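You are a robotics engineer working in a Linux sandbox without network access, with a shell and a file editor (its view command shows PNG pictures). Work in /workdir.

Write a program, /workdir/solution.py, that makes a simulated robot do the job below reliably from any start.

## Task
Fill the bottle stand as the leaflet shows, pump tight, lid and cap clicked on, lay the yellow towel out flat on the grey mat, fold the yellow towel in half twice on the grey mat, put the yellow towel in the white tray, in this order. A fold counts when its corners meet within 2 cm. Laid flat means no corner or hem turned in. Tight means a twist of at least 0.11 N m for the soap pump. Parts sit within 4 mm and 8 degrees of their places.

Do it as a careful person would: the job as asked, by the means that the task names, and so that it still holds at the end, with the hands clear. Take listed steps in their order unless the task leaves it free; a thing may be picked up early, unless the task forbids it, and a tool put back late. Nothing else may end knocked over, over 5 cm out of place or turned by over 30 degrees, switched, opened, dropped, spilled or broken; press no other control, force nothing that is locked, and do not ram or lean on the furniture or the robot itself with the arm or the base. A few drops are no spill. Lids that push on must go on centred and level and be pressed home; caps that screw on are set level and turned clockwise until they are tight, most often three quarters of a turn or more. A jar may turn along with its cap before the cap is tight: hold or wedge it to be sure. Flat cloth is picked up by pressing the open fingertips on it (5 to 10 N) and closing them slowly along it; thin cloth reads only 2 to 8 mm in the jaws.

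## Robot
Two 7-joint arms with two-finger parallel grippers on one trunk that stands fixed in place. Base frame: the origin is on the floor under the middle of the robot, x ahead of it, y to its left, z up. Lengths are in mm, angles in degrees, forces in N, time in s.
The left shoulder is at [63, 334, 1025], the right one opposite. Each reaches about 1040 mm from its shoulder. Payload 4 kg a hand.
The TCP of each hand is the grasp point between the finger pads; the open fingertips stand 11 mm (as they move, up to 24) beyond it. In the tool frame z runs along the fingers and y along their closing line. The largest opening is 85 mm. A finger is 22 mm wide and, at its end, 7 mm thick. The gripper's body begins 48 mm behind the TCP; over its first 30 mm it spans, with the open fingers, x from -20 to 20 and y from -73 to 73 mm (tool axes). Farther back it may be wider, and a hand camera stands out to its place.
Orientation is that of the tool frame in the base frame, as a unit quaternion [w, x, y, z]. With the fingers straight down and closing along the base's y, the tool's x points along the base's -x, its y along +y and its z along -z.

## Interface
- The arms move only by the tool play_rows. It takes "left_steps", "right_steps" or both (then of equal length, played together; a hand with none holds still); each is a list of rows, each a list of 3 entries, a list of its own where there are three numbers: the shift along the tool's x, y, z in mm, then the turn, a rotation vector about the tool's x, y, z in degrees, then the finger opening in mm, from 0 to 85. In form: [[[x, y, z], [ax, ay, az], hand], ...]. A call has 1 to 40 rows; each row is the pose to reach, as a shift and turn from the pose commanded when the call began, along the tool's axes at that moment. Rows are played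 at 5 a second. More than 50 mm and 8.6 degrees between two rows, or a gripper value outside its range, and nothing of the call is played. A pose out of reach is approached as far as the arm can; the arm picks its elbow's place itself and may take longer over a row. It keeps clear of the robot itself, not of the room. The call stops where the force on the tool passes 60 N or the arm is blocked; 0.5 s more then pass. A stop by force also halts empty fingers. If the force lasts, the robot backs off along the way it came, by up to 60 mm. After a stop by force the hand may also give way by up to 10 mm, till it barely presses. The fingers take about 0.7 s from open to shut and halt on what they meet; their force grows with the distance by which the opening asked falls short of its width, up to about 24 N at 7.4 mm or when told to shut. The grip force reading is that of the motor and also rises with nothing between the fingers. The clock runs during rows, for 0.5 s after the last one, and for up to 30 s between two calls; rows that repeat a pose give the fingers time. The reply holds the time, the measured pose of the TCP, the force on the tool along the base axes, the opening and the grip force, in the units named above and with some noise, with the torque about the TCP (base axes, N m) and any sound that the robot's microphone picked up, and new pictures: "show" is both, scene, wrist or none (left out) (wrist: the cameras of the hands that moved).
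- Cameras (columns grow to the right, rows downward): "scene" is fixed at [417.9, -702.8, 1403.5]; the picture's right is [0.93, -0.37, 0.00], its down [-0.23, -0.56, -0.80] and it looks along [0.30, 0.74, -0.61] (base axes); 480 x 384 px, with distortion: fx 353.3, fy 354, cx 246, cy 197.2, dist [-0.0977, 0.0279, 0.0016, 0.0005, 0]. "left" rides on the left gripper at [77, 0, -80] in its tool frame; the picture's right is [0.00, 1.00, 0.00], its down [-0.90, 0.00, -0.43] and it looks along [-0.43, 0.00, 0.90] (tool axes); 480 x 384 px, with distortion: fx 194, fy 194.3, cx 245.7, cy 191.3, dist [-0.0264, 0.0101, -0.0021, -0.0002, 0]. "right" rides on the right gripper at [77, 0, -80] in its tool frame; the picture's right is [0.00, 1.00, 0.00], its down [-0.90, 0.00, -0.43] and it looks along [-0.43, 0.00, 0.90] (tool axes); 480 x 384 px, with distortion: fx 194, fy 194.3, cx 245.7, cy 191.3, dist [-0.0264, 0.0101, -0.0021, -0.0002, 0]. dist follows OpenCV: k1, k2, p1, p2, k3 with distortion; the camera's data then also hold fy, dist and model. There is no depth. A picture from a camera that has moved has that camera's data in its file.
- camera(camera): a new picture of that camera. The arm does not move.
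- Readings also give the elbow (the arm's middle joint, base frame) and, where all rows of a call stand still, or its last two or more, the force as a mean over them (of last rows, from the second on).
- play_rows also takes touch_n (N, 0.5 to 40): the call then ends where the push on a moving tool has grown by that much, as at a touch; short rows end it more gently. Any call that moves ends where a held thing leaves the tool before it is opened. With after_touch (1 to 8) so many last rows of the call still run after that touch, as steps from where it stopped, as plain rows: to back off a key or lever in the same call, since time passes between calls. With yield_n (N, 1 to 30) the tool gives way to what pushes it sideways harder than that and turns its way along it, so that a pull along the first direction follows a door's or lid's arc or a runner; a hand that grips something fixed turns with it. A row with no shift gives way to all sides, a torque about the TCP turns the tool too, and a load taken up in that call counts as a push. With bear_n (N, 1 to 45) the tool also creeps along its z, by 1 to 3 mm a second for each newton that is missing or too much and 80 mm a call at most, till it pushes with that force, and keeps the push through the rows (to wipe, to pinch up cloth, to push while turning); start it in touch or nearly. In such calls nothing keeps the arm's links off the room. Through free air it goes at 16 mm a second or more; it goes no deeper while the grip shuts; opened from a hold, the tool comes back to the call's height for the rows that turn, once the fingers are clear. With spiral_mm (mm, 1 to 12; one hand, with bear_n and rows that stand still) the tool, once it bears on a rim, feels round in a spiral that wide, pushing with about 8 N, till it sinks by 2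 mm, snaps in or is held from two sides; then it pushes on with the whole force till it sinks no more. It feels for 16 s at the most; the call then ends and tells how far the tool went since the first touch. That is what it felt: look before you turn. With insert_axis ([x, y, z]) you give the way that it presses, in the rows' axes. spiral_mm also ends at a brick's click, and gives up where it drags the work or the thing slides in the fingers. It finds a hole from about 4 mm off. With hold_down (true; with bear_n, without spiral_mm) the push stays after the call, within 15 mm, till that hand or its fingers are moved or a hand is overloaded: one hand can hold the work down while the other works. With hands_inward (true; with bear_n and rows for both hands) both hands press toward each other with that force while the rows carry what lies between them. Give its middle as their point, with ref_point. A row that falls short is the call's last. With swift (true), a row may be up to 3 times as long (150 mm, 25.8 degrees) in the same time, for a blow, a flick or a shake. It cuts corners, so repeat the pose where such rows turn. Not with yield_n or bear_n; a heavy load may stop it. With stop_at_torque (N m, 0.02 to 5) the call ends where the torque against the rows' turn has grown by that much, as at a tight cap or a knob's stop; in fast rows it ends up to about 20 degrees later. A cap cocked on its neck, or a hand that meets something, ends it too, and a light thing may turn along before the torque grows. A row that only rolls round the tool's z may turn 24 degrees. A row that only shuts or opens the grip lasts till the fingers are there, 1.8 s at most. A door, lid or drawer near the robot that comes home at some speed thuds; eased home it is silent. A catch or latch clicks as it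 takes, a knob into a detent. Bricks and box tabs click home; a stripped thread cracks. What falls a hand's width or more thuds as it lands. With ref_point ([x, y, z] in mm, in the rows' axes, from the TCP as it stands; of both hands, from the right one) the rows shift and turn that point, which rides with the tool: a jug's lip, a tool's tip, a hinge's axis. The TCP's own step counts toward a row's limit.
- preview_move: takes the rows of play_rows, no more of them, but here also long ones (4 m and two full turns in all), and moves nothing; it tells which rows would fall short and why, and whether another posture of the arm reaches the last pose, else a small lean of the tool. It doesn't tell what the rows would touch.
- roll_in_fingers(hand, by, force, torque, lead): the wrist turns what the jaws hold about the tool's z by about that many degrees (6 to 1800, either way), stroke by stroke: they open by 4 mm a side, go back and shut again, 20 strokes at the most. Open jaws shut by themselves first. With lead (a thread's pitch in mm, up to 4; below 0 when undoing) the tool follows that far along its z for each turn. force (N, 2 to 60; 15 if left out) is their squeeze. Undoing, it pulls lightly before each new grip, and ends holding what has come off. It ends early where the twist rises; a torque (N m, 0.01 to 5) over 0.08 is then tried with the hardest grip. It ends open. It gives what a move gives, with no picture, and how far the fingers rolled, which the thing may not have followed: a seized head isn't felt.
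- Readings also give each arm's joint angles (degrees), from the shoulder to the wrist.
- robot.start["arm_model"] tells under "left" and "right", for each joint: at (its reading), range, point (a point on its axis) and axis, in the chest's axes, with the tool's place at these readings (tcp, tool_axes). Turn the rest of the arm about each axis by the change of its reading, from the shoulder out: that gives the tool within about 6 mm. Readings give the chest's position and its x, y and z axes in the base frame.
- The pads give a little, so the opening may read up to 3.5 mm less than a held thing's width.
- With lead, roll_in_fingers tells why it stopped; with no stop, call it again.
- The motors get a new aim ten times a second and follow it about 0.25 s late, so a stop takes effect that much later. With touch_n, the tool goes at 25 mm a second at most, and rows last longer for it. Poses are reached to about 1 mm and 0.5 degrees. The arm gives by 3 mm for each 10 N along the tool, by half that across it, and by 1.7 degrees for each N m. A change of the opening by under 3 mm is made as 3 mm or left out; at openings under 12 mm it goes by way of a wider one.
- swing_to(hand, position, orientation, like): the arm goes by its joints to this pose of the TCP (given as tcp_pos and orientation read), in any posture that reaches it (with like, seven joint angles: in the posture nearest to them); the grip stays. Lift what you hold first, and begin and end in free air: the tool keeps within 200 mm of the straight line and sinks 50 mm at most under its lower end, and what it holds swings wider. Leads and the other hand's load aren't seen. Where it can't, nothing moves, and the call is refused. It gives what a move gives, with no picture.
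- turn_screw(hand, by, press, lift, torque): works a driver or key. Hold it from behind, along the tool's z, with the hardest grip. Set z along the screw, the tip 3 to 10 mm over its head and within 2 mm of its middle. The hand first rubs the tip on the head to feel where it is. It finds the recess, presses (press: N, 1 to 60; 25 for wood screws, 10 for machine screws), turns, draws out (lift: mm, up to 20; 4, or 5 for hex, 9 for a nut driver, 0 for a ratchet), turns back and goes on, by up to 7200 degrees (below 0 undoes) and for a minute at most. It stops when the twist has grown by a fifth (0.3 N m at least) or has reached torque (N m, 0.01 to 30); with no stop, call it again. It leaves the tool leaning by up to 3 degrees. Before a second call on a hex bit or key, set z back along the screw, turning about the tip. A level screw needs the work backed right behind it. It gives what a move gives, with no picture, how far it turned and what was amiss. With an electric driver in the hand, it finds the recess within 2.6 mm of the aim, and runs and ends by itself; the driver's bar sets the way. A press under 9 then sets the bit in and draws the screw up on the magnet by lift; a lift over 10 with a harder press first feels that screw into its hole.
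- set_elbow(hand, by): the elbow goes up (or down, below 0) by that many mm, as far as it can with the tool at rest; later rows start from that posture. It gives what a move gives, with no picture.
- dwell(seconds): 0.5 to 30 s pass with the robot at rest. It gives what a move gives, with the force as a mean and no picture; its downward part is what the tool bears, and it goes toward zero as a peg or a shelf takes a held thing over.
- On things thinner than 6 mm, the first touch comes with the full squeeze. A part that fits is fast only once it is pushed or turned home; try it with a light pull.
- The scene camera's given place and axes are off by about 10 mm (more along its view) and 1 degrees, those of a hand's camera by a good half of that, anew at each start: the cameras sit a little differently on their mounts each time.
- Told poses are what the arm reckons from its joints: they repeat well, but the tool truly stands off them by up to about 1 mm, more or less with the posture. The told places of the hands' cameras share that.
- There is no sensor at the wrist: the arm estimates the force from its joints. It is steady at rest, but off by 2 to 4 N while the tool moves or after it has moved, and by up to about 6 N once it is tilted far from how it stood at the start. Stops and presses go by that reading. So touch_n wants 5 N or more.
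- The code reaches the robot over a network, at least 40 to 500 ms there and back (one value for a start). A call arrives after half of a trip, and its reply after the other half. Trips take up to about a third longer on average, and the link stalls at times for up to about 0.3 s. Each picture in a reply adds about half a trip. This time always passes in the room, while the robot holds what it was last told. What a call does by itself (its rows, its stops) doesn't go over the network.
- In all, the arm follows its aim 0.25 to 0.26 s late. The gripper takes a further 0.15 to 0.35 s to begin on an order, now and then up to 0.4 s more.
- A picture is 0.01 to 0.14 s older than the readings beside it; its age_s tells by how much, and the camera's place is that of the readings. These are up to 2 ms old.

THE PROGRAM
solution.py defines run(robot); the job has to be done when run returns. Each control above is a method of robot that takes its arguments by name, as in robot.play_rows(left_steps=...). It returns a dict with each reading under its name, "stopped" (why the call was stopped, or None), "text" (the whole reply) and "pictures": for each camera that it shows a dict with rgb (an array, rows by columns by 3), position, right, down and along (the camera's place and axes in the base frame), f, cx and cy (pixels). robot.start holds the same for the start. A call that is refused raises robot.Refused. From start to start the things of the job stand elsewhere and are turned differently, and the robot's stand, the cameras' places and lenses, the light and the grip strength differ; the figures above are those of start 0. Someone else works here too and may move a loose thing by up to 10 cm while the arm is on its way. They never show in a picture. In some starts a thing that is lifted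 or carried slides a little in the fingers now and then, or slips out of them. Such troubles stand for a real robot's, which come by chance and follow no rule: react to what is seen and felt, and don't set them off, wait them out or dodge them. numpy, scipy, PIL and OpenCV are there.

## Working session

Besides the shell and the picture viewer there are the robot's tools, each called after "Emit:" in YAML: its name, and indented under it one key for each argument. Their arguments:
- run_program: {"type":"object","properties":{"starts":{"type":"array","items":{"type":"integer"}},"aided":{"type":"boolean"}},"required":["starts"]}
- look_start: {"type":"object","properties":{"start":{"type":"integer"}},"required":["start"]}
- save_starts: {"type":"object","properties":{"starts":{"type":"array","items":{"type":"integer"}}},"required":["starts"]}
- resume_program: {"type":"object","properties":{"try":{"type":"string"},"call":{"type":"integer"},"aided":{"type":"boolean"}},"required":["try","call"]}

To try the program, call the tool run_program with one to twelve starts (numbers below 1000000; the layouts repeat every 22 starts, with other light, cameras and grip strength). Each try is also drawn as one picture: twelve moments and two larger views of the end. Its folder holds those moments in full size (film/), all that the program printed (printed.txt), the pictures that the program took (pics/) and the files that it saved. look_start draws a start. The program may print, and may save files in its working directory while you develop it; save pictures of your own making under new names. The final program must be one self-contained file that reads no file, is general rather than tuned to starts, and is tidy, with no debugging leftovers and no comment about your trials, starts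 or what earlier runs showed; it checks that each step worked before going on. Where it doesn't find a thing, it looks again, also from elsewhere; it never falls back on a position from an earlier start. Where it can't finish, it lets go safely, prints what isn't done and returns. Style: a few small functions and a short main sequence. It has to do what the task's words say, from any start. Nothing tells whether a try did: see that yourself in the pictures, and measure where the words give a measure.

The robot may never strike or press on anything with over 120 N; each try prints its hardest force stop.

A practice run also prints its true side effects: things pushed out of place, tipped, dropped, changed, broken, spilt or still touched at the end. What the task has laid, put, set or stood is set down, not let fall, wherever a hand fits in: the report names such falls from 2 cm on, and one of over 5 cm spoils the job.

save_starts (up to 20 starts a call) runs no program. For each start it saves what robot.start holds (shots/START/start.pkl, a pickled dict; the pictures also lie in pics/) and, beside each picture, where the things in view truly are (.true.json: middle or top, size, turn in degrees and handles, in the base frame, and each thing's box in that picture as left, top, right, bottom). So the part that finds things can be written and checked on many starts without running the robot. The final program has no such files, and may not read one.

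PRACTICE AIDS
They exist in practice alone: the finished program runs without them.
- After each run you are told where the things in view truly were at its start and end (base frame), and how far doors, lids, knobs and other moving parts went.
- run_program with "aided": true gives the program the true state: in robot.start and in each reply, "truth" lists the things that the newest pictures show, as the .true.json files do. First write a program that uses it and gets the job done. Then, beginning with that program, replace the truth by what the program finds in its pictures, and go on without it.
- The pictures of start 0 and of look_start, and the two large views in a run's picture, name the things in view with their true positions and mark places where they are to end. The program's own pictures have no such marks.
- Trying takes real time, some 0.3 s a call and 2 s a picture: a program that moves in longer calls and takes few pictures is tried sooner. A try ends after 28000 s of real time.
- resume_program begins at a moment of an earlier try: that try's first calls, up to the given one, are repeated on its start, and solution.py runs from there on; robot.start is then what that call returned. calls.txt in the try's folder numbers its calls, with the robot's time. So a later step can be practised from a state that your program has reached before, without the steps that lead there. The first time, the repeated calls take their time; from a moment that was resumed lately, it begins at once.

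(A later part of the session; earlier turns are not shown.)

```bash
cd /workdir; sed -n 1,260p dev/m_stand.py
```

```text
# ---------------------------------------------------------------- the bottle stand

STANDING = [3, 3, 0.01, 0.01, 0.01, 5]
LOOSE = [3, 3, 3, 4, 4, 4]
SPARE, RUN_IN = 16.0, 36.0
STROKE, SLIP, THREAD, PITCH = 70, 30, 720, 3.0
NOZZLE = block(np.linspace(-33.7, -5, 12), (-3.2, 3.2), (37.5, 43))
HOPS = [0 * UP] + [radius * toward(a + 15 * radius) for radius in (2, 4) for a in range(0, 360, 60)]
Seat = namedtuple("Seat", "base offset entry slack turns")


def place_of(seat):
    return seat.base.place(np.array(seat.offset, float))


def make_things():
    """The stand, its parts and the pump's holder. Labels, slots and nozzle point along -x."""
    return (Thing("bottle stand", [(block((-35.8, 35.8), (-101, 101), (0, 26)), WOOD)], sides=2),
            Thing("soap bottle", [(block((-25.8, 25.8), (-25.8, 25.8), (0, 88.5)), PINK), (drum((11.8, 88.5), (11.8, 103)), PINK)],
                  [(68, 14, 52)], label=(76, 44, 68), sides=4),
            Thing("freshener jar", [(drum((26.7, 0), (26.7, 45.5)), GREEN), (drum((21.2, 45.5), (21.2, 54.3)), GREEN)],
                  [(36, 9, 53)], label=(86, 24, 40)),
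            Thing("gargle bottle", [(drum((20.6, 0), (20.6, 59.5), (11, 68.5)), DARK), (drum((13.7, 76), (13.7, 87.3)), WHITE)],
                  [(50, 12, 41)], label=(120, 29, 51)),
            Thing("dosing cap", [(drum((16.6, 0), (16.5, 24)), BLUE)], [(14, 8, 34)]),
            Thing("vented lid", [(drum((26.2, 0), (26.6, 18)), WHITE)], [(11, 7, 53)]),
            Thing("soap pump", [(drum((15.5, 0), (15.5, 18)), WHITE), (drum((11, 34), (11, 44)), WHITE), (NOZZLE, WHITE),
                                (drum((4.5, 18), (4.5, 34), step=45), WHITE),
                                (drum(*((2.5, z) for z in np.linspace(-77, 0, 8)), step=45), WHITE)],
                  [(12, 6, 31), (-22, 6, 5), (-42, 6, 5)], sides=1),
            Thing("pump holder", [(drum((29, 0), (29, 8)), STEEL), (drum((11, 8), (11, 102)), STEEL)]))


def turn_to_label(bottle, views, others):
    """Turns a bottle's model about its axis till its label lies where the views show it."""
    span, low, high = bottle.label
    side, azimuths = bottle.solids[0], np.arange(0, 360, 2)
    outward = np.array([toward(a) for a in azimuths])
    reach = outward @ side.normals.T / np.where(abs(side.normals[:, 2]) < 0.1, -side.offsets, np.inf)
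    normals = side.normals[reach.argmax(1)] @ bottle.R.T
    points = bottle.place(outward / reach.max(1)[:, None] + np.linspace(low, high, 7)[:, None, None] * UP)
    votes = weights = 0.0
    for view in views:
        weight = (np.clip((unit(view.position - points) * normals).sum(-1) - 0.12, 0, 1) ** 2 * view.shows(points, others)).mean(0)
        seen = view.colours(points)
        paper = (PAPER(seen) & ~side.colour(seen)).mean(0) > 0.4
        votes, weights = votes + weight * np.where(paper, 1, -1), weights + weight
    turns = np.arange(0, 360, 90 if bottle.sides else 2) + 0.0
    covered = abs(wrap(azimuths - 180 - turns[:, None])) < span / 2
    bottle.R = bottle.R @ turn(turns[(covered @ (votes / (weights + 0.01))).argmax()] * UP)


def turn_to_neck(bottle, views, others):
    """Turns a lying bottle's model end for end if the views show its neck at the other end."""
    middle, half_turn = bottle.place(bottle.solids[0].points.mean(0)), turn(180 * UP)
    twins = bottle.moved(bottle.p, bottle.R), bottle.moved(middle + half_turn @ (bottle.p - middle), half_turn @ bottle.R)
    twin = max(twins, key=lambda twin: fit(twin, views, LOOSE, others)[0])
    bottle.p, bottle.R = twin.p, twin.R


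def turn_to_slots(lid, views):
    """Turns the lid's model till its slots lie on the dark stripes."""
    along, across = np.meshgrid(np.linspace(-12, 12, 9), np.arange(-10.5, 11, 3.5))
    stripes = np.stack([along, across, np.full_like(along, 18)], -1)
    turns = [lid.R @ turn(azimuth * UP) for azimuth in range(0, 180, 2)]
    lid.R = max(turns, key=lambda R: sum(view.colours(lid.p + stripes @ R.T).mean((1, 2)) @ [3, -4, 3, -4, 3, -4, 3] for view in views))


def turn_to_nozzle(pump, views):
    """Turns the upright pump's model till its nozzle lies where the views show it."""
    out, aside = np.meshgrid(np.linspace(18, 31, 6), (-8, -1.5, 1.5, 8))
    lines = np.stack([-out, aside, np.full_like(out, 41)], -1)
    turns = [pump.R @ turn(azimuth * UP) for azimuth in range(0, 360, 3)]
    pump.R = max(turns, key=lambda R: sum(WHITE(view.colours(pump.p + lines @ R.T)).mean(1) @ [-2, 3, 3, -2] for view in views))
    fit(pump, views, [1, 1, 1, 0.01, 0.01, 5], reaches=(4, 2, 2))


def grasps(part):
    """Ways to hold a part as it rests: place and axes of the tool in the part's axes, width, and which grip it is."""
    if part.upright():
        ways = [aim(azimuth, tilt) for azimuth in range(0, 360, 90 if part.sides == 4 else 15) for tilt in (0, 10, 20, 32, -10, -20, -32)]
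    else:
        azimuth = wrap(heading(part.R[2]))
        azimuth -= wrap(azimuth, 90) if part.sides == 4 else 0
        ways = [aim(azimuth + 90 + 90 * side, side * tilt) for side in (1, -1) for tilt in (0, 15, 30, 45, 52, 60, 68, 80, 90, 100, 115, 130)]
    own = part.moved(np.zeros(3), np.eye(3)).points()
    for (number, (height, depth, width)), R in product(enumerate(part.grips[:1] if part.upright() else part.grips), ways):
        p = height * UP - (tip_length(width) - depth) * R[:, 2]
        if Body(finger_solids(width + 6), p, R).gap(own) > 1:
            yield p, R, width, number


def leaflet(foot, R):
    """The room that the leaflet takes as it leans back from its foot."""
    return Body([Solid(np.r_[block((0, 310), (-230, 230), [-5]), block((142, 310), (-230, 230), [260])])], foot, R)


def gap_between(first, second):
    return min(first.gap(second.points()), second.gap(first.points()))


def find_stand(stand, hand, mat, views, others=()):
    """Finds the stand in the views, or else in new ones from round the mat."""
    table, views = mat.p[2] - MAT_THICKNESS, list(views)
    for side in (90, 60, -90, 0, None):
        if find(stand, views, frame(mat.p, 0).grid(640, 5.0), stand.rests(table), others, STANDING) > 0.25:
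            return face_away(stand, 180)
        if side is not None:
            target = mat.place(320 * toward(side))
            views += [look(hand, target, hand.bearing(target) + azimuth, 140, 340, table + HEADROOM + 10) for azimuth in (-30, 30)]
    raise Trouble("the bottle stand is not to be seen")


class Bench:
    """The bottle stand, the things about it and the hand that works there."""

    def __init__(self, rig, mat, views):
        self.rig, self.mat, self.hold, self.done = rig, mat, None, set()
        self.things = self.stand, self.soap, self.jar, self.gargle, self.cap, self.lid, self.pump, self.holder = make_things()
        find_stand(self.stand, rig.nearest(mat.p), mat, views)
        self.hand = rig.nearest(self.stand.p)
        self.table = mat.p[2] - MAT_THICKNESS
        self.seats = {self.jar: Seat(self.stand, (0, -2.5, 6), 20, 8, [0]),
                      self.gargle: Seat(self.stand, (0, -69, 6), 20, 8, [0]),
                      self.soap: Seat(self.stand, (0, 65, 6), 20, 8, [0]),
                      self.pump: Seat(self.soap, (0, 0, 94.5), 86, 14, [0]),
                      self.lid: Seat(self.jar, (0, 0, 47), 8, 2.5, [0, 180]),
                      self.cap: Seat(self.gargle, (0, 0, 68), 20, 4, range(0, 360, 15))}
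        self.rack = Seat(self.holder, (0, 0, 88), 92, 40, range(-150, 181, 30))

    def seat_of(self, part):
        return place_of(self.seats[part])

    def others(self, *left_out):
        return [thing for thing in self.things if thing.p is not None and thing not in left_out]

    def obstacles(self, *left_out):
        """The other things, and the leaflet that leans back behind the stand."""
        return self.others(*left_out) + [leaflet(self.stand.at(88, 0), self.stand.R)]

    def look(self, target, azimuth, aside, above):
        return look(self.hand, target, self.hand.bearing(target) + azimuth, aside, above, self.table + HEADROOM + 10)

    # Seeing

    def confirm(self, thing, views):
        """Fits a thing near where it was; tells whether it is there."""
        p, R = thing.p, thing.R
        seen = fit(thing, views, STANDING if thing.R[2, 2] > 0.9999 and thing is not self.pump else LOOSE, self.others(thing))[0]
        log('CONFIRM', thing.name, f'{seen:.2f}', thing.p - p, turn_of(thing.R @ R.T))
        if seen < 0.3 or norm(thing.p - p) > 12:
            thing.p, thing.R = p, R
            return False
        return True

    def check_unmoved(self, thing, view):
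        """Makes sure that a view does not gainsay where a thing is thought to be; tells where it shows it."""
        twin, others = thing.moved(thing.p, thing.R), self.others(thing)
        if sum(len(outline(twin, solid, view, others)[0]) for solid in twin.solids) < 30:
            return thing
        seen = fit(twin, [view], STANDING, others)[0]
        log('UNMOVED', thing.name, f'{seen:.2f}', twin.p - thing.p)
        if seen < 0.25 or norm(twin.p - thing.p) > 6.5:
            raise Trouble(f"the {thing.name} has moved")
        return twin if seen > 0.6 and norm(twin.p - thing.p) < 3.5 else thing

    def search(self, thing, views, least):
        """Finds a thing anew by at least that share of its outline: standing or lying on the table or, after a fall, on the stand."""
        grid = frame(self.stand.at(-110, 0), 0).grid(400, 4.0)
        choices = [(self.table, 0, STANDING)]
        if thing in self.seats:
            seat, top = self.seat_of(thing)[2] if self.seats[thing].base.p is not None else self.table, self.table + 26
            choices += [(self.table + 5, 90, LOOSE), (seat, 0, LOOSE), (top, 0, LOOSE), (seat, 22, LOOSE), (top, 90, LOOSE)]
        if thing is self.pump:
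            choices[:2] = choices[1], (self.table + 10, 0, [3, 3, 3, 1, 1, 8])
        best, others = (least, None, thing.R), self.obstacles(thing, thing is self.pump and self.holder)
        for floor, tilt, spread in choices:
            seen = find(thing, views, grid, thing.rests(floor, tilt), others, spread)
            best = max(best, (seen, thing.p, thing.R), key=lambda found: found[0])
            if seen > 0.5:
                break
        seen, thing.p, thing.R = best
        if thing.p is not None and thing.p[2] < self.table + 1 and abs(self.mat.local(thing.p)[:2]).max() < MAT_SIZE / 2:
            thing.p = at_height(thing.p, self.mat.p[2])
        log('SEARCH', thing.name, f'{seen:.2f}', thing.p, thing.R[:, 0] * 100, thing.R[:, 2] * 100)

    def survey(self):
        """Finds all things, looking from more places while one is missing."""
        views, middle = [], self.stand.at(-110, 40)
        for least, places in ((0.5, [(0, 0, 0, 70, 370), (0, 0, 60, 180, 290), (0, 0, -60, 180, 290)]),
                              (0.28, [(0, 160, 0, 40, 300), (0, -160, 0, 40, 300), (80, 0, 0, 20, 300)])):
            views += [self.look(middle + self.stand.R @ (ahead, left, 0), *way) for ahead, left, *way in places]
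            before = self.stand.moved(self.stand.p, self.stand.R)
            if not self.confirm(self.stand, views):
                find_stand(self.stand, self.hand, self.mat, views, self.others(self.stand))
            for thing in self.things[1:]:
                if thing in self.done:
                    thing.p, thing.R = self.stand.place(before.local(thing.p)), self.stand.R @ before.R.T @ thing.R
                elif thing is self.holder and self.pump.p is not None and self.pump.upright() and self.pump.p[2] < self.table + 95:
                    thing.p = at_height(self.pump.p, self.table)
                elif thing.p is None or not self.confirm(thing, views):
                    self.search(thing, views, least)
            if len(self.others()) == len(self.things):
                return

    def inspect(self, thing):
        """Takes a close look at a thing from three sides and finds its front; near its seat, sees to its base too."""
        for _ in range(3):
            if thing.p is not None:
                views = [self.look(thing.points().mean(0), side, 150, 200) for side in (-100, 0, 100)]
                near = thing in self.seats and norm(thing.p - self.seat_of(thing)) < 15
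                if self.confirm(thing, views):
                    if near:
                        self.confirm(self.seats[thing].base, views)
                    if thing.label and thing.R[2, 2] < 0.3:
                        turn_to_neck(thing, views, self.others(thing))
                    if thing.label:
                        turn_to_label(thing, views, self.others(thing))
                    elif thing is self.lid:
                        turn_to_slots(thing, views)
                    elif thing is self.pump and thing.upright():
                        turn_to_nozzle(thing, views)
                    report(self.rig.robot, self, 'inspect', [thing])
                    return
            self.survey()
        raise Trouble(f"the {thing.name} is not to be seen")

    def sits(self, part):
        """Whether a part is on its seat, level and the right way round."""
        facing = heading(part.R[:, 0]) - heading(self.stand.R[:, 0])
        return (norm(part.p - self.seat_of(part)) < 7 and angle_between(part.R[:, 2], UP) < 8
                and (part in (self.pump, self.cap) or min(abs(wrap(facing - a)) for a in self.seats[part].turns) < 4.5))

    # Planning

    def rate(self, p, R, opening, rise, obstacles):
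        """How well the hand gets to a pose from above: 1 is with ease, under 0 not at all."""
        ease = -1 if abs(R[2, 1]) > 0.15 else min(self.hand.ease(q, R, 25) for q in (p, p + rise * UP))
        if ease <= 0:
            return -1.0
        points = hand_points(p, R, opening)
        column = np.concatenate([points - back * R[:, 2] + up * UP for back, up in ((0, 0), (18, 0), (RUN_IN, 0), (RUN_IN, 25), (RUN_IN, 55))])
        column = column[column[:, 2] < max(points[:, 2].min() + 1, self.table + HEADROOM)]
        gap = min(body.gap(column) for body in obstacles)
        return min(0.8, 2 * ease, (gap - 1) / 7, (points[:, 2].min() - self.table - 1) / 1.5) - 0.002 * angle_between(R[:, 2], -UP)

    def rates(self, part, holds, p, R, rise):
        obstacles = [body for body in self.obstacles(part) if body.gap(p) < 200] + [part.moved(p, R)]
        return np.array([self.rate(p + R @ place, R @ axes, width + SPARE, rise, obstacles) for place, axes, width, _ in holds])

    def stopovers(self, part, R):
        """Poses on the mat, clear of other things and at a handy distance, for a part that has these axes."""
        places = self.mat.grid(88, 22).reshape(-1, 3)
        near = [min(other.gap(place + 20 * UP) for other in self.others(part)) for place in places]
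        place = places[np.argmin(abs(norm((places - self.hand.shoulder)[:, :2]) - 600) + 5 * np.maximum(0, 150 - np.array(near))
                                 + 0.3 * norm(places - self.stand.p))]
        for azimuth in range(0, 360, 30):
            axes = turn(azimuth * UP) @ (R if part is self.pump else np.eye(3))
```

```bash
cd /workdir; sed -n 261,520p dev/m_stand.py
```

```text
            shape = part.moved(np.zeros(3), axes).points()
            yield place - at_height(shape.mean(0), shape[:, 2].min()), axes

    def plan(self, part):
        """A grasp that takes a part to its seat, or else to a handier pose in the holder or on the mat: grasp, place, axes, seat."""
        holds, own = list(grasps(part)), part.moved(np.zeros(3), np.eye(3))
        goals = [(seat, self.stand.R @ turn(a * UP), (seat is self.rack) * (0.2 + abs(a) / 2000))
                 for seat in [self.seats[part]] + [self.rack] * (part is self.pump and self.holder.p is not None) for a in seat.turns]
        now = self.rates(part, holds, part.p, part.R, 30)
        usable = np.array([number == 0 and not (part is self.pump and own.hides(place + axes @ self.hand.camera, np.array([-83 * UP]), 0.0)[0])
                           for place, axes, _, number in holds])
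        seated = np.array([np.where(usable, self.rates(part, holds, place_of(seat) + 5 * UP, R, seat.entry + 5), -1) for seat, R, _ in goals])
        detours = np.array([[detour] for *_, detour in goals])
        direct = np.minimum(now, seated) - detours
        which, hold = np.unravel_index(direct.argmax(), direct.shape)
        seat, R, _ = goals[which]
        best = direct.max(), holds[hold], place_of(seat), R, seat
        if best[0] < 0.35 and not (part is self.pump and part.upright()):
            for place, R in self.stopovers(part, part.R):
                there = self.rates(part, holds, place, R, 30)
                onward = (np.minimum(there, seated) - detours).max() if part.upright() or part is self.pump else 1.0
                score = min(np.minimum(now, there).max(), onward) - 0.2
                if score > best[0]:
                    best = score, holds[np.minimum(now, there).argmax()], place, R, None
        log('PLAN', part.name, f'{best[0]:.2f} direct {direct.max():.2f} now {now.max():.2f} seat {seated[0].max():.2f}', best[4] and best[4].base.name, best[1][3],
            'pick', part.R @ best[1][1][:, 0] * 100, part.R @ best[1][1][:, 2] * 100, 'put', best[3] @ best[1][1][:, 0] * 100, best[3] @ best[1][1][:, 2] * 100)
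        if best[0] < -0.15:
            raise Trouble(f"there is no way to take hold of the {part.name}")
        return best[1:]

    # Handling

    def follow_hand(self, part):
        part.p, part.R = self.hand.p + self.hand.R @ self.hold[0], self.hand.R @ self.hold[1]

    def tool_for(self, p, R):
        """The pose of the tool that has the held part at this one."""
        axes = R @ self.hold[1].T
        return p - axes @ self.hold[0], axes

    def pick(self, part, grasp):
        hand, rig, (place, axes, width, _) = self.hand, self.rig, grasp
        p, R = part.place(place), part.R @ axes
        start = p - RUN_IN * R[:, 2]
        over = start + max(0, part.points()[:, 2].max() + 12 - hand_points(start, R, width + SPARE)[:, 2].min()) * UP
        rig.fly(hand, over, hand.within_reach(over, R), 85, self.table + HEADROOM + 30)
        self.check_unmoved(part, photograph(hand))
        rig.follow({hand: [(q, hand.within_reach(q, R), width + SPARE) for q in (over, over, start, start)]}, step=15)
        rig.go(hand, start, R)
        if rig.feel(hand, p, 8.0) > 3:
            raise Trouble(f"the fingers met something at the {part.name}")
        rig.go(hand, opening=0)
        log('GRIP', part.name, hand.read('width'), hand.read('grip_force'), hand.read('ft_force'), hand.pose()[0] - p)
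        if abs(hand.read("width") - width + 0.5) > 3:
            raise Trouble(f"the fingers missed the {part.name}")
        p, R = hand.p, hand.R
        middle = (part.at(0, 0, place[2]) - p) @ R
        self.hold = (part.p - p) @ R - (0, middle[1], 0), R.T @ part.R

    def carry(self, part, p, R):
        """Takes the held part to a pose, nowhere higher than it must go to clear the table and the other things."""
        hand, obstacles, goal = self.hand, self.obstacles(part), self.tool_for(p, R)

        def clear(place, axes):
            axes = hand.within_reach(place, axes)
            load, points = part.moved(place + axes @ self.hold[0], axes @ self.hold[1]), hand_points(place, axes, hand.read("width"))
            return (min(load.points()[:, 2].min() - 10, points[:, 2].min()) > self.table + 6
                    and all(min(body.gap(points), gap_between(body, load)) > 9 for body in obstacles if body.gap(place) < 200))

        at, turned = hand.line((hand.p, hand.R), goal)
        poses = [at(share) for share in np.linspace(0, 1, 2 + int(max(norm(goal[0] - hand.p) / 20, turned / 5)))]
        heights = [next((z for z in hand.p[2] + np.arange(6, 300, 8) if clear(at_height(q, z), axes)), hand.p[2] + 300) for q, axes in poses]
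        way = [(at_height(q, z), axes) for (q, axes), z in zip(poses, ndimage.maximum_filter1d(heights, 3))]
        self.rig.follow({hand: [(q, hand.within_reach(q, axes), None) for q, axes in way] + [(*goal, None)] * 2}, step=25)
        self.follow_hand(part)

    def let_go(self):
        hand, self.hold = self.hand, None
        self.rig.go(hand, opening=min(85, hand.read("width") + SPARE))
        clear = hand.p - RUN_IN * hand.R[:, 2]
        way = chain([hand.p, clear, at_height(clear, max(clear[2] + 20, self.table + HEADROOM + 30))], 4)
        self.rig.follow({hand: [(p, hand.within_reach(p, hand.R), None) for p in way]})

    def set_down(self, part, p, R):
        """Puts the held part on a free place."""
        self.carry(part, p + 18 * UP, R)
        self.rig.feel(self.hand, self.hand.p - 32 * UP)
        part.p, part.R = p, R
        self.let_go()

    def sight_slide(self, part, pivots=(0,)):
        """Sees how far the part has slid in the fingers, and by which of the given angles it has pivoted; gives the view."""
        self.follow_hand(part)
        hand, view, best = self.hand, photograph(self.hand), (0.15, part)
        for angle in pivots:
            R = turn(angle * hand.R[:, 1])
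            twin = part.moved(hand.p + R @ (part.p - hand.p), R @ part.R)
            seen = fit(twin, [view], [0.01, 0.01, 6, 0.01, 0.01, 0.01], self.others(part), (14, 6, 3))[0]
            best = max(best, (seen - 0.2 * bool(angle), twin), key=itemgetter(0))
        log('SLIDE', part.name, f'{best[0]:.2f}', best[1].p - part.p, turn_of(best[1].R @ part.R.T)); report(self.rig.robot, self, 'held', [part])
        part.p, part.R = best[1].p, best[1].R
        self.hold = (part.p - hand.p) @ hand.R, hand.R.T @ part.R
        return view

    def insert(self, part, seat, R):
        """Lowers the held part into or onto its base, hopping about where it meets the rim."""
        hand, rig, base = self.hand, self.rig, seat.base
        self.carry(part, place_of(seat) + (seat.entry + 14) * UP, R)
        base.p = self.check_unmoved(base, self.sight_slide(part)).p
        p, height = place_of(seat), seat.entry + 9
        for hop in HOPS:
            rig.follow({hand: [(at_height(hand.p, hand.p[2] + 3 * bool(hop.any())), None, None),
                               (*self.tool_for(p + hop + height * UP, R), None)]}, step=10)
            rig.go(hand, *self.tool_for(p + hop + (height - 1) * UP, R))
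            rig.feel(hand, hand.p - (height + 8) * UP)
            self.follow_hand(part)
            log('INSERT', part.name, part.p - p, turn_of(part.R @ R.T), hand.read('ft_force'))
            if part.p[2] > p[2] + 2:
                rig.press(hand, 8)
                self.follow_hand(part)
                log('PRESS', part.name, part.p - p, hand.read('ft_force'))
            if part.p[2] > p[2] + seat.slack and not hop.any():
                self.sight_slide(part)
            if part.p[2] < p[2] + seat.slack:
                part.p, part.R = at_height(part.p, p[2]), R
                return self.let_go()
            height = part.p[2] - p[2] + 9
        rig.go(hand, *self.tool_for(at_height(part.p, p[2] + seat.entry + 14), R), step=10)
        raise Trouble(f"the {part.name} does not go home")

    def park(self, part, rested):
        """Frees the hand after a mishap; a part that it still holds is put down as it rested before."""
        if self.hold:
            self.rig.play({self.hand: [(self.hand.p, self.hand.R, 0)] * 5})
        if not self.hold or self.hand.read("width") < 2:
            self.let_go()
        elif part is self.pump and rested[2, 2] > 0.9:
            self.insert(part, self.rack, rested)
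        else:
            self.sight_slide(part, range(-33, 34, 3) if part.label else [0])
            hold = [(-self.hold[0] @ self.hold[1], self.hold[1].T, self.hand.read("width"), 0)]
            self.set_down(part, *max(self.stopovers(part, rested), key=lambda pose: self.rates(part, hold, *pose, 30)[0]))

    def bring(self, part):
        """Takes a part to its seat, by way of the mat if need be, till it is seen to sit there."""
        self.inspect(self.seats[part].base)
        for _ in range(9):
            self.inspect(part)
            if self.sits(part):
                return self.done.add(part)
            before = part.p, part.R
            grasp, p, R, seat = self.plan(part)
            try:
                self.pick(part, grasp)
                if seat:
                    self.insert(part, seat, R)
                else:
                    self.set_down(part, p, R)
            except Trouble as trouble:
                print(f"Trying again: {trouble}.")
                log('TROUBLE', trouble)
                part.p, part.R = before
                with suppress(Trouble):
                    self.park(part, before[1])
                part.p = None
                self.survey()
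        raise Trouble(f"the {part.name} does not get to its place")

    def press_home(self, part, snaps):
        """Presses a lid or cap with the shut fingers, harder and harder till more than that many snaps have been heard."""
        hand, rig = self.hand, self.rig
        top = part.at(0, 0, part.local(part.points())[:, 2].max())
        poses = [(top - tip_length(0) * R[:, 2], R) for R in (aim(azimuth, tilt) for azimuth in range(0, 360, 15) for tilt in (0, 5, 10, 20))]
        p, R = max(poses, key=lambda pose: self.rate(*pose, 0, 30, self.obstacles(part, self.seats[part].base)))
        rig.fly(hand, p + 20 * UP, hand.within_reach(p + 20 * UP, R), 0, self.table + HEADROOM + 30)
        rig.go(hand, p + 8 * UP, R)
        rig.feel(hand, p - 8 * UP)
        log('TOP', part.name, (hand.p + tip_length(0) * hand.R[:, 2])[2] - self.table - 6, hand.read('ft_force'), R[:, 2])
        for force in (16, 24, 32, 42):
            rig.press(hand, force, 6)
            log('TOP', force, rig.snaps - snaps, (hand.p + tip_length(0) * hand.R[:, 2])[2] - self.table - 6, hand.read('ft_force'))
            if rig.snaps > snaps:
                break
        rig.go(hand, hand.p + 45 * UP, step=10)
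        self.let_go()

    def click(self, part):
        """Sets a lid or cap on and presses it till it is heard to snap."""
        snaps = self.rig.snaps
        for _ in range(3):
            self.bring(part)
            self.press_home(part, snaps)
            if self.rig.snaps > snaps:
                return
        raise Trouble("no click was heard")

    def stroke(self, by, spare):
        """Turns the pump's collar by up to that many degrees, the fingers clear of the nozzle even if they slip; tells how far."""
        hand, rig, pump = self.hand, self.rig, self.pump
        bearing, (height, depth, width) = hand.bearing(pump.p), pump.grips[0]

        def pose(azimuth, tilt):
            R = aim(bearing + azimuth, tilt)
            return self.soap.at(0, 0, 92 + height) - (tip_length(width) - depth) * R[:, 2], R

        tilt = max(range(0, 36, 3), key=lambda t: min(0.15, *(hand.ease(*pose(a, t)) for a in (-STROKE, 0, STROKE))))
        gaps = {a: min(spare, Body(finger_solids(width), *pose(a, tilt)).gap(pump.place(NOZZLE))) for a in range(-STROKE - SLIP, STROKE + 1, 2)}
        slips = range(0, SLIP + 1, 10) if abs(by) < 2 * STROKE + SLIP else [0]
        first = max((a for a in range(-STROKE, STROKE + 1, 2) if abs(a + np.clip(by, -20, 20)) <= STROKE),
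                    key=lambda a: (gaps[a], min(gaps[a - slip] for slip in slips), -abs(a + by / 2)))
        last, (p, R) = np.clip(first + by, -STROKE, STROKE), pose(first, tilt)
        if norm(hand.p - p) > 45:
            rig.fly(hand, p + 50 * UP, hand.within_reach(p + 50 * UP, R), 85, self.table + HEADROOM + 30)
            rig.follow({hand: [(q, hand.within_reach(q, R), None) for q in np.linspace(p + 40 * UP, p, 4)]})
        else:
            back = (pose(a, tilt) for a in np.linspace(wrap(heading(hand.R[:, 0]) - bearing), first, 8))
            rig.follow({hand: [(q + 6 * UP, axes, 85) for q, axes in back]})
        rig.go(hand, p, R)
        rig.go(hand, opening=0)
        log('STROKE', by, tilt, first, 'gap', gaps[first], gaps[first - SLIP], 'nozzle', wrap(heading(pump.R[:, 0])), hand.read('width'), hand.read('ft_force'), hand.p - p)
        if abs(hand.read("width") - width) > 3:
            raise Trouble("the fingers missed the pump's collar")
        start, azimuths = hand.R, np.r_[first, first, np.linspace(first, last, 2 + int(abs(last - first) / 4.5)), last]
        stop = rig.play({hand: [(*pose(a, tilt), 0) for a in azimuths]}, bear_n=8, insert_axis=(-UP @ hand.R).tolist(), stop_at_torque=0.6)
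        turned = turn_of(hand.R @ start.T)[2]
        log('TURNED', turned, bool(stop), hand.read('ft_force'), hand.read('torque').tolist(), hand.p - p)
        pump.R = turn(turned * UP) @ pump.R
        pump.p = pump.p + PITCH * turned / 360 * UP
        rig.go(hand, opening=85)
        log('OPENED', hand.read('torque').tolist())
        return turned

    def turn_pump(self, by, spare):
        """Turns the pump stroke by stroke and looks at it; tells how far the fingers turned and how far it lags behind them."""
        turned = 0.0
        with suppress(Trouble):
            for _ in range(16):
                if abs(by - turned) > 2.5:
                    turned += self.stroke(by - turned, spare)
        self.let_go()
        reckoned = self.pump.R
        self.inspect(self.pump)
        log('LAG', turned, turn_of(self.pump.R @ reckoned.T)[2], self.pump.p - self.seat_of(self.pump))
        return turned, turn_of(self.pump.R @ reckoned.T)[2]

    def tighten(self):
        """Sets the pump on with its nozzle to the front, where the thread ends too, and screws it down till its collar slips in the grip."""
        self.bring(self.pump)
        left = THREAD + 0.75 * SLIP
        for attempt in range(14):
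            turned, lag = self.turn_pump(-max(left, SLIP), 1 + attempt / 2)
            left += turned + lag
            if lag > 0.4 * SLIP and self.pump.p[2] < self.seat_of(self.pump)[2] - 4:
                return
        raise Trouble("the pump does not get tight")
```

```bash
cd /workdir; sed -n 1,380p dev/m_towel.py
```

```text
# ---------------------------------------------------------------- the towel

HEM_EDGE, PLAIN_EDGE, SIDE = 292.0, 312.0, 302.0
AREA = HEM_EDGE * PLAIN_EDGE
PIXEL, MAP_REACH = 2.0, 640
YELLOW = colour((255, 300), (0.7, 9), (30, 999))
Corner = namedtuple("Corner", "p inward hem score")
Edge = namedtuple("Edge", "ends inward score slack")
Pinch = namedtuple("Pinch", "point axes opening sweep thick most")
ONE_LAYER = 4.6
HALVED_INSET, FOLDED_INSET = (2.7, 1.2), (0.1, 2.0)
OVERLAY = np.array([(2, 0.5), (14, 5)])
TRAIL = 130
PATIENCE, GRACE = 1700, 700


def reddish(rgb):
    return rgb[..., 0] > 135


def crossing(p, way, other, other_way):
    """Where two lines meet."""
    return p + way * np.linalg.lstsq(np.c_[way, -other_way], other - p, rcond=None)[0][0]


class Cloth:
    """The towel's outline as the views show it on a map, and the corners and edges on it."""

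    def __init__(self, views, plane, tray):
        self.plane, grid = plane, plane.grid(MAP_REACH, PIXEL)
        yellow, bright = (np.fmin.reduce([view.votes(grid, test) for view in views]) for test in (YELLOW, reddish))
        self.yellow, unseen = ndimage.binary_opening(yellow > 0), np.isnan(yellow)
        hems = (bright > 0) & (ndimage.distance_transform_edt(~self.yellow) < 8.5) & (abs(tray.local(grid)[..., :2]).max(-1) > 128)
        cloth = cv2.morphologyEx((self.yellow | hems).astype(np.uint8), cv2.MORPH_CLOSE, cv2.getStructuringElement(cv2.MORPH_ELLIPSE, (11, 11)))
        ring = max(cv2.findContours(cloth, cv2.RETR_EXTERNAL, cv2.CHAIN_APPROX_NONE)[0], key=cv2.contourArea, default=None)
        self.area = 0.0 if ring is None else cv2.contourArea(ring) * PIXEL ** 2
        self.whole, self.corners = False, []
        if self.area > 3000:
            columns, rows = ring[:, 0].T
            self.whole = ndimage.binary_dilation(unseen, iterations=2)[rows, columns].mean() < 0.02
            points = grid[np.r_[rows, rows[0]], np.r_[columns, columns[0]]]
            run = np.r_[0, np.cumsum(norm(np.diff(points, axis=0)))]
            self.ring = np.stack([np.interp(np.arange(0, run[-1], PIXEL), run, c) for c in points.T], -1)
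            self.middle = grid[cv2.drawContours(np.zeros_like(cloth), [ring], 0, 1, -1) > 0].mean(0)
            self.corners = sorted(self.find_corners(), key=lambda corner: -corner.score)

    def cells(self, points):
        return tuple(np.clip((self.plane.local(points)[..., :2] + MAP_REACH) / PIXEL, 0, len(self.yellow) - 1).round().astype(int).T)

    def find_corners(self):
        """Bends of the outline; the towel's own corners are square and sharp, with the white hem along one arm."""
        ring = self.ring
        back, ahead = (unit(np.roll(ring, shift, 0) - ring) for shift in (15, -15))
        bend = np.where(np.cross(ahead, back)[:, 2] > 0, (back * ahead).sum(1), -1)
        for k in np.nonzero((bend > -0.7) & (bend == ndimage.maximum_filter1d(bend, 25, mode="wrap")))[0]:
            arms = [ring[(k + side * np.arange(4, 26)) % len(ring)] for side in (1, -1)]
            ways = [unit(arm[11:].mean(0) - arm[:11].mean(0)) for arm in arms]
            p = crossing(arms[0].mean(0), ways[0], arms[1].mean(0), ways[1])
            white = [1 - min(self.yellow[self.cells(arm[6:] + depth * side * cross(UP, way))].mean() for depth in (5, 9, 12))
                     for arm, way, side in zip(arms, ways, (1, -1))]
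            score = 1 - abs(angle_between(*ways) - 90) / 45 - norm(p - ring[k]) / 30 - 0.5 * (1 - abs(white[0] - white[1]))
            yield Corner(p if norm(p - ring[k]) < 12 else ring[k], unit(back[k] + ahead[k]), ways[np.argmax(white)], score)

    def edges(self):
        """Straight stretches of the outline; the towel's own edges run along its stripes or square to them."""
        ring, smooth = self.ring, ndimage.gaussian_filter(self.yellow.astype(np.float32), 1.5)
        slope = (ndimage.sobel(smooth, 0) + 1j * ndimage.sobel(smooth, 1)) * np.exp(1j * np.radians(heading(self.plane.R[:, 0])))
        bends = [norm(ring[:, :2] - p).argmin() for p in cv2.approxPolyDP(ring[:, None, :2].astype(np.float32), 5, True)[:, 0]]
        edges = []
        for first, last in product(bends, repeat=2):
            piece = np.roll(ring, -first, 0)[:(last - first) % len(ring) + 1]
            inward = cross(UP, level(piece[-1] - piece[0]))
            if 175 < norm(piece[-1] - piece[0]) < 340 and abs((piece - piece[0]) @ inward).max() < 17:
                stripes = slope[self.cells(piece[8:-8] + np.arange(9, 26, 2)[:, None, None] * inward)] * np.exp(-1j * np.radians(heading(inward)))
                square = (abs(stripes) ** 2 * np.cos(4 * np.angle(stripes))).sum() / ((abs(stripes) ** 2).sum() + 10)
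                corners = [next((corner for corner in self.corners if norm(corner.p - p) < 18), Corner(p, 0, 0, 0)) for p in piece[[0, -1]]]
                ends = np.array([corner.p for corner in corners])
                length, doubtful = norm(ends[1] - ends[0]), sum(corner.score < 0.3 for corner in corners)
                score = min(1, length / SIDE) + 0.6 * (square - 1) + 0.3 * sum(max(0, corner.score) for corner in corners)
                if score > 0.35:
                    edges.append(Edge(ends, inward, score - 0.7 * doubtful, 45 if doubtful else self.length(*corners) - length))
        return [edge for edge in edges if not any(other.score > edge.score and other.inward @ edge.inward > 0.9 for other in edges)]

    def length(self, first, second):
        """The length that the towel's edge has between two of its corners."""
        way = unit(second.p - first.p)
        return HEM_EDGE if abs(first.hem @ way) + abs(second.hem @ way) > 1 else PLAIN_EDGE

    def bounds(self, quad):
        """The four corners of the outline, whose sides should run about as those of the given ones do."""
        course = np.diff(self.ring[::6], axis=0) @ (1, 1j, 0)
        twist = wrap(np.angle((course ** 4).sum(), deg=True) / 4 - heading(quad[1] - quad[0]), 90)
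        quad, lines = self.middle + (quad - quad.mean(0)) @ turn(twist * UP).T, []
        for k in range(4):
            side = frame((quad[k - 1] + quad[k]) / 2, heading(quad[k] - quad[k - 1]))
            along, across, _ = side.local(self.ring).T
            near = (abs(along) < 0.4 * norm(quad[k] - quad[k - 1])) & (abs(across) < 50)
            slope, offset = np.polyfit(along[near], across[near], 1) if near.sum() > 10 else (0, 0)
            lines.append((side.at(0, offset), side.R @ (1, slope, 0)))
        return np.array([crossing(*lines[k], *lines[(k + 1) % 4]) for k in range(4)])

    def sides(self):
        """The four corners in turn and what each side lacks of its length, if the towel shows four and nearly all its area."""
        corners = sorted(self.corners[:4], key=lambda corner: heading(corner.p - self.middle))
        if len(corners) < 4 or min(corner.score for corner in corners) < 0.2 or self.area < 0.95 * AREA:
            return None, None
        short = [self.length(corners[k - 1], corners[k]) - norm(corners[k].p - corners[k - 1].p) for k in range(4)]
        log('FLAT', np.array(short), norm(corners[0].p - corners[2].p) - norm(corners[1].p - corners[3].p), self.area / AREA)
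        return np.array([corner.p for corner in corners]), np.array(short)


def layer_corners(view, corner, first, second, inset):
    """The top layer's corner in a close view, and the corners of lower layers that peep out; the two ways run inward along its edges."""
    steps = np.arange(-40.0, 76.0, 0.7)
    grid = corner + steps[:, None, None] * first + steps[:, None] * second
    red, green, blue = np.moveaxis(np.log(view.colours(grid) + 4), -1, 0)
    warm = ndimage.gaussian_filter(green - blue, 1)
    least = max(np.median(np.append(warm[warm < 0.1], 0)) + 0.045, 0.08)
    tinted = ndimage.binary_opening((warm > least) & (red > np.log(49)), np.ones((3, 3)))
    if not 0.1 < tinted.mean() < 0.9:
        raise Trouble("the towel has moved")
    glare = (cv2.morphologyEx(tinted.astype(np.uint8), cv2.MORPH_CLOSE, np.ones((17, 17))) > 0) & (red > np.median(red[tinted]) - 0.1)
    parts = ndimage.label(tinted | glare)[0]
    cloth = parts == np.bincount(parts[parts > 0]).argmax()
    shade = red + 0.055 * np.minimum(red - blue, 1.4) - 0.5 * ~cloth

    def edge(shade, start):
        """The first darkening on the way out, on lines from the start on: its place and slope."""
        smooth = ndimage.gaussian_filter(shade, (0.8, 2.5))
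        drop = np.roll(smooth, -3, 0) - np.roll(smooth, 2, 0)
        lines = np.nonzero((steps > start + 4) & (steps < start + 26))[0]
        peaks = (drop > 0.1) & (drop >= ndimage.maximum_filter1d(drop, 5, 0)) & (steps[:, None] < 50)
        places = steps[len(steps) - 1 - peaks[::-1, lines].argmax(0)]
        slope = np.clip(stats.theilslopes(places, steps[lines])[0], -0.25, 0.25)
        return np.median(places - slope * (steps[lines] - start)), slope

    u = 30
    for _ in range(3):
        v, side_slope = edge(shade.T, u)
        u, front_slope = edge(shade, v)
    du, dv = steps[:, None] - u, steps - v
    lower = []
    for out, along in ((front_slope * dv - du, dv), (side_slope * du - dv, du)):
        strip = ndimage.binary_opening(cloth & (out > 1.5), np.ones((4, 4))) & (along < 34)
        tip = np.unravel_index(np.where(strip, du + dv, np.inf).argmin(), strip.shape)
        if strip.any() and (out[tip] > 9 or np.broadcast_to(along, strip.shape)[tip] < 20):
            lower.append(grid[tip] + 0.7 * (first + second))
    return corner + (u + inset[0]) * first + (v + inset[1]) * second, sorted(lower, key=lambda p: p @ (first + second))


def tips_at(point, R, opening=0):
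    """The place of the TCP that has the fingertips astride a point, their lowest edge at its height."""
    return point - tip_length(opening) * R[:, 2] + (9 * abs(R[2, 0]) + abs(R[2, 1]) * opening / 2) * UP


def slant_for(opening, thick, most):
    """The slant that has the outer finger on the mat while the inner one is on cloth so thick."""
    return min(most, np.degrees(np.arcsin(thick / (opening + 7))))


def pinch_at(hand, point, azimuth, opening=44, sweep=0 * UP, thick=0, most=0):
    """A pinch with the camera toward the azimuth that leans that way as little as the arm's reach allows."""
    for tilt in sorted(range(-40, 57, 4), key=abs):
        R = lean(heading(sweep), slant_for(opening, thick, most)) @ aim(azimuth, tilt)
        if min(hand.ease(tips_at(point + rise * UP, R), R, 38) for rise in (0, 30)) > 0.2:
            break
    return Pinch(point + 9 * np.clip(8 * R[2, 0], -1, 1) * at_height(R[:, 0], 0), R, opening, sweep, thick, most)


def pinch_across(hand, point, inward, side, opening=44, thick=0, most=0):
    """A pinch in which the inner finger pins the cloth at the point while the outer one sweeps its edge up against it."""
    return pinch_at(hand, point - opening / 2 * inward, heading(inward) + side, opening, opening / 2 * inward, thick, most)


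def held_way(hand, steps):
    """Poses of the tool that take pinched cloth through points, each with about the given axes."""
    return [(tips_at(point, R), R) for point, R in ((point, hand.within_reach(point + 30 * UP, axes)) for point, axes in steps)]


def arc(start, end, apex):
    """Points on the way of an edge that is folded over."""
    return [start + (end - start) * share + rise * apex * UP
            for share, rise in ((0.1, 0.5), (0.35, 1), (0.6, 1), (0.88, 0.5), (1, 0))]


def halved(quad):
    """The corners that bound a cloth once its first two are laid on the other two; those come first."""
    a, b, c, d = quad
    return np.array([d, c, (b + c) / 2, (a + d) / 2])


def promising(ahead, aside, leeway):
    """Whether a top layer that lies so lets all four corners meet after the second fold."""
    return abs(ahead - OVERLAY[0]).max() < 12 + leeway and aside[0] > 6 - 2 * leeway and -4 - leeway < aside[0] - aside[1] < 20 + leeway


def free_edge(half):
    """The edge between the first two corners that bound the halved towel."""
    ends = half[:2] if cross(half[1] - half[0], half[3] - half[0])[2] > 0 else half[1::-1]
    return Edge(ends, cross(UP, level(ends[1] - ends[0])), 3, 0)


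def descent(end, way, length, drag):
    """Points on the way of hanging cloth that is laid down backward and drawn taut."""
    return [end + (length * ahead + drag * rest) * way + (length * rise + 7) * UP for ahead, rest, rise in (
        (1, 1, 1.07), (0.7, 0.8, 0.87), (0.4, 0.55, 0.66), (0.16, 0.35, 0.38), (0.03, 0.25, 0.14), (0, 0, 0.03), (0, 0, 0))]


def hung_way(hand, pinch, down, twist):
    """Poses of the tool that lift pinched cloth clear, turn it and lay it down along a descent."""
    start, azimuth = pinch.point + pinch.sweep, heading(pinch.axes[:, 0])
    steps = [(start + (down[0] - start) * (share, share, share ** 0.6), share) for share in (0.15, 0.4, 0.7, 1)] + [(p, 1) for p in down]
    return held_way(hand, [(p, aim(azimuth + share * twist)) for p, share in steps])


def trailed(start, way, end, last_way):
    """Points on a curve that sets out one way and arrives another, each with the turn of a cloth that trails behind."""
    span, tail, course = norm(end - start), start - TRAIL * way, []
    for share in np.linspace(0, 1, 15)[1:]:
        p = sum(weight * share ** k * (1 - share) ** (3 - k) * q for k, (weight, q) in enumerate(
            zip((1, 3, 3, 1), (start, start + 0.25 * span * way, end - 0.55 * span * last_way, end))))
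        tail = p - TRAIL * level(p - tail)
        course.append((p, wrap(heading(p - tail) - heading(way))))
    return course


class Laundry:
    """The towel and its tray. A plan is {hand: (pinch, way)}."""

    def __init__(self, rig, mat, things):
        self.rig, self.mat, self.top = rig, mat, mat.p[2]
        self.side = np.sign(mat.local(things[0].p)[1])
        self.spot = frame(mat.p + 18 * level(rig.other(rig.nearest(mat.p)).shoulder - mat.p), heading(mat.R[:, 0]))
        self.where = mat.at(150, -260 * self.side)
        self.tray = Thing("white tray", [(block((-115, 115), (-115, 115), (21, 25)), WHITE)], sides=4)
        self.walls = Body([Solid(block((111, 115), (-115, 115), (0, 25)) @ turn(a * UP)) for a in range(0, 360, 90)])
        self.obstacles = [*things, self.walls, leaflet(mat.at(200, 205 * self.side), mat.R)]
        for hand in rig.hands:
            outward = np.sign(hand.shoulder[1]) * max(35, np.sign(hand.shoulder[1]) * hand.bearing(mat.p) + 25)
            hand.rest = hand.shoulder + 400 * toward(outward) + 10 * UP, aim(outward, 10)
        self.half, self.quarter, self.cloth, self.latest, self.flaws = None, None, None, [], []
        self.aims, self.begun = np.array([(-5.5, 7.5), (20.5, 7.5)]), rig.reply["time_s"]
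        self.find_tray()

    def time_left(self):
        return self.begun + PATIENCE - self.rig.reply["time_s"]

    def demand(self, holds, flaw):
        """Makes trouble of a flaw while there is time to mend it; later it is only noted."""
        if not holds and self.time_left() > 0:
            raise Trouble(flaw)
        self.flaws += [] if holds else [flaw]

    def stow(self, *hands):
        for hand in hands:
            if norm(hand.p - hand.rest[0]) > 20:
                self.rig.fly(hand, *hand.rest, 85, self.top + 190)

    def views(self, target, above=330):
        hand = self.rig.nearest(target)
        self.stow(self.rig.other(hand))
        self.latest = [look(hand, target, hand.bearing(target) + side, 70, above, self.top + HEADROOM) for side in (-30, 30)]
        return self.latest

    def see(self, height=3, above=330):
        """The towel, from where it was last, else from other places."""
        if self.time_left() < -GRACE:
            raise TimeUp("it took too long")
        places = [self.mat.at(0, 0), self.mat.at(100, -330 * self.side), self.mat.at(-100, -350 * self.side), self.mat.at(200, 0)]
        for place in places + places:
            self.cloth = Cloth(self.views(self.where, above), frame(self.mat.p + height * UP, heading(self.mat.R[:, 0])), self.tray)
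            self.where, above = at_height(self.cloth.middle, self.top) if self.cloth.area > 3000 else place, 360
            if self.cloth.whole:
                report_seen(self, self.cloth)
                return self.cloth
        raise Trouble("the towel is not to be seen")

    def find_tray(self):
        """Makes sure of the tray in the latest views, or else looks for it."""
        tray, spread = self.tray, [10, 10, 0.01, 0.01, 0.01, 5]
        if tray.p is None or fit(tray, self.latest, spread, reaches=(6, 3, 2))[0] < 0.5:
            for target in self.mat.at(np.array([-80, 80, -80]), np.array([-350, -420, -520]) * self.side):
                rests = [(R, self.top - MAT_THICKNESS) for R, _ in tray.rests(0)]
                if find(tray, self.views(target), frame(target, 0).grid(400, 6.0), rests, [], spread, (10, 4, 2)) > 0.3:
                    break
            else:
                raise Trouble("the white tray is not to be seen")
        self.walls.p, self.walls.R = tray.p, tray.R
        report_tray(self)

    def close_view(self, hand, point):
        return look(hand, point, hand.bearing(point), 15, 200, self.top + 105)

    def close_corner(self, hand, corner):
        """A corner of the outline as a close view shows it."""
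        cloth = Cloth([self.close_view(hand, corner)], frame(self.mat.p + 3 * UP, heading(self.mat.R[:, 0])), self.tray)
        if cloth.area < 3000 or norm(cloth.ring - corner).min() > 30:
            raise Trouble("the towel has moved")
        return min((found.p for found in cloth.corners if norm(found.p - corner) < 20), key=lambda p: norm(p - corner), default=corner)

    def layers(self, quad, k, height, inset):
        """The top layer's corner and those that peep out below it, at the first or second corner that bounds the folded towel."""
        hand = self.rig.nearest(quad[k])
        self.stow(self.rig.other(hand))
        ways = level(quad[3 - k] - quad[k]), level(quad[1 - k] - quad[k])
        return layer_corners(self.close_view(hand, quad[k]), at_height(quad[k], self.top + height), *ways, inset)

    # Handling

    def rate(self, plan, apart=True):
        """How well the arms can follow a plan: 1 is with ease, under 0 not at all."""
        poses = {hand: [(tips_at(at_height(pinch.point, self.top + 3), pinch.axes, pinch.opening), pinch.axes), *way] for hand, (pinch, way) in plan.items()}
        scores = [4 * hand.ease(p, R, 25) for hand in plan for p, R in poses[hand]]
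        if min(scores) > 0:
            for hand, (pinch, _) in plan.items():
                swept = pinch.point + np.linspace(-0.5, 0.5, 9)[:, None] * pinch.opening * pinch.axes[:, 1]
                points = np.concatenate([swept, *(hand_points(p, R, 10 if k else pinch.opening) for k, (p, R) in enumerate(poses[hand]))])
                scores += [(body.gap(points) - 4) / 20 for body in self.obstacles]
            for pair in zip(*(poses.get(hand, repeat(hand.rest)) for hand in self.rig.hands)) if apart else []:
                scores.append((cdist(*(hand.spine(*pose) for hand, pose in zip(self.rig.hands, pair))).min() - 120) / 60)
                scores += [(cdist(*(hand_points(*pose, 44) for pose in pair)).min() - 30) / 60] if norm(pair[0][0] - pair[1][0]) < 400 else []
        tilt = max(angle_between(R[:, 2], -UP) for hand in plan for _, R in (poses[hand][0], poses[hand][-1]))
        return min(scores) if min(scores) <= 0 else min(0.4, *scores) * (1 - tilt / 100)

    def slide_fingers(self, hand, pinch, start, end):
        """Rows that shut or open the fingers from one width to another about the inner one, the outer one keeping down on the mat."""
        inner = np.sign(pinch.sweep @ pinch.axes[:, 1])

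        def tip(R, width):
            return inner * width / 2 * R[:, 1] + bool(pinch.thick) * tip_length(width) * R[:, 2]

        steps = int(abs(end - start) / 6 + 1) if pinch.thick else 4 if inner else 1
        widths = np.linspace(start, end, steps + 1)[1:] if pinch.thick or not inner else start * np.array([0.78, 0.56, 0.34, 0])
        slants = [slant_for(width, pinch.thick, pinch.most) - np.degrees(np.arcsin(inner * hand.R[2, 1])) for width in widths]
        axes = [lean(heading(inner * hand.R[:, 1]), np.clip(slant, -8 * k, 8 * k)) @ hand.R for k, slant in enumerate(slants, 1)]
        rows = [(hand.p + tip(hand.R, start) - tip(R, width), R, width * (width > max(12, pinch.thick))) for R, width in zip(axes, widths)]
        return rows + rows[-1:] * (3 if inner else 1)

    def nip(self, pinches, force=8, height=3):
        """Presses the open fingers on the cloth, shuts them and lifts a little."""
        self.rig.follow({hand: [(tips_at(point + height * UP, R, opening), R, None)] for hand, (point, R, opening, *_) in pinches.items()}, step=15)
        for hand, pinch in pinches.items():
            rows = [(hand.p, hand.R, pinch.opening)] * int(3 + height / 5) + self.slide_fingers(hand, pinch, pinch.opening, pinch.thick)
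            self.rig.play({hand: rows}, bear_n=force, insert_axis=(-UP @ hand.R).tolist())
            log('SHUT', (hand.p + tip_length(hand.read("width")) * hand.R[:, 2])[2] - self.top, np.degrees(np.arcsin(hand.R[2, 1])), hand.read("width"))
        ways = {hand: UP + bool(pinch.thick) * level(pinch.sweep) / 4 for hand, pinch in pinches.items()}
        self.rig.play({hand: [(hand.p + lift * way, hand.R, 0) for lift in (8, 16, 16)] for hand, way in ways.items()})
        log('PINCH', {hand.name: float(hand.read("width")) for hand in pinches})

    def pinch(self, plan, force=8, height=3):
        """Takes the hands to the cloth and pinches it; tells the least that one of them holds."""
        rig = self.rig
        self.stow(*(hand for hand in rig.hands if hand not in plan or len(plan) > 1 and norm(hand.p - plan[rig.other(hand)][0].point) < 350))
        for hand, ((point, R, opening, *_), _) in plan.items():
            rig.fly(hand, tips_at(point + 45 * UP, R, opening), R, opening, self.top + 170)
        self.nip({hand: pinch for hand, (pinch, _) in plan.items()}, force, height)
        return min(hand.read("width") for hand in plan)

    def grab(self, plan, most):
        """Pinches the cloth for a lift; a hand that holds too little or too much tries again with another opening or slant."""
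        self.pinch(plan)
        for hand, (pinch, _) in plan.items():
            for _ in range(3):
                thin = hand.read("width") <= 2
                if not thin and hand.read("width") < most:
                    break
                if pinch.sweep.any():
                    slant = min(0, pinch.most + (2 if thin else -2))
                    pinch = pinch._replace(axes=lean(heading(pinch.sweep), slant - pinch.most) @ pinch.axes, most=slant, opening=pinch.opening + 6 * thin)
                else:
                    pinch = pinch._replace(opening=max(28, pinch.opening + (9 if thin else -8)))
                self.rig.play({hand: [(hand.p - 8 * UP, hand.R, pinch.opening)] * 4})
                self.rig.go(hand, tips_at(pinch.point + 40 * UP, pinch.axes, pinch.opening), pinch.axes, step=15)
                self.nip({hand: pinch})
        if min(hand.read("width") for hand in plan) < 2:
            raise Trouble("the fingers missed the towel")

    def carry(self, ways):
```

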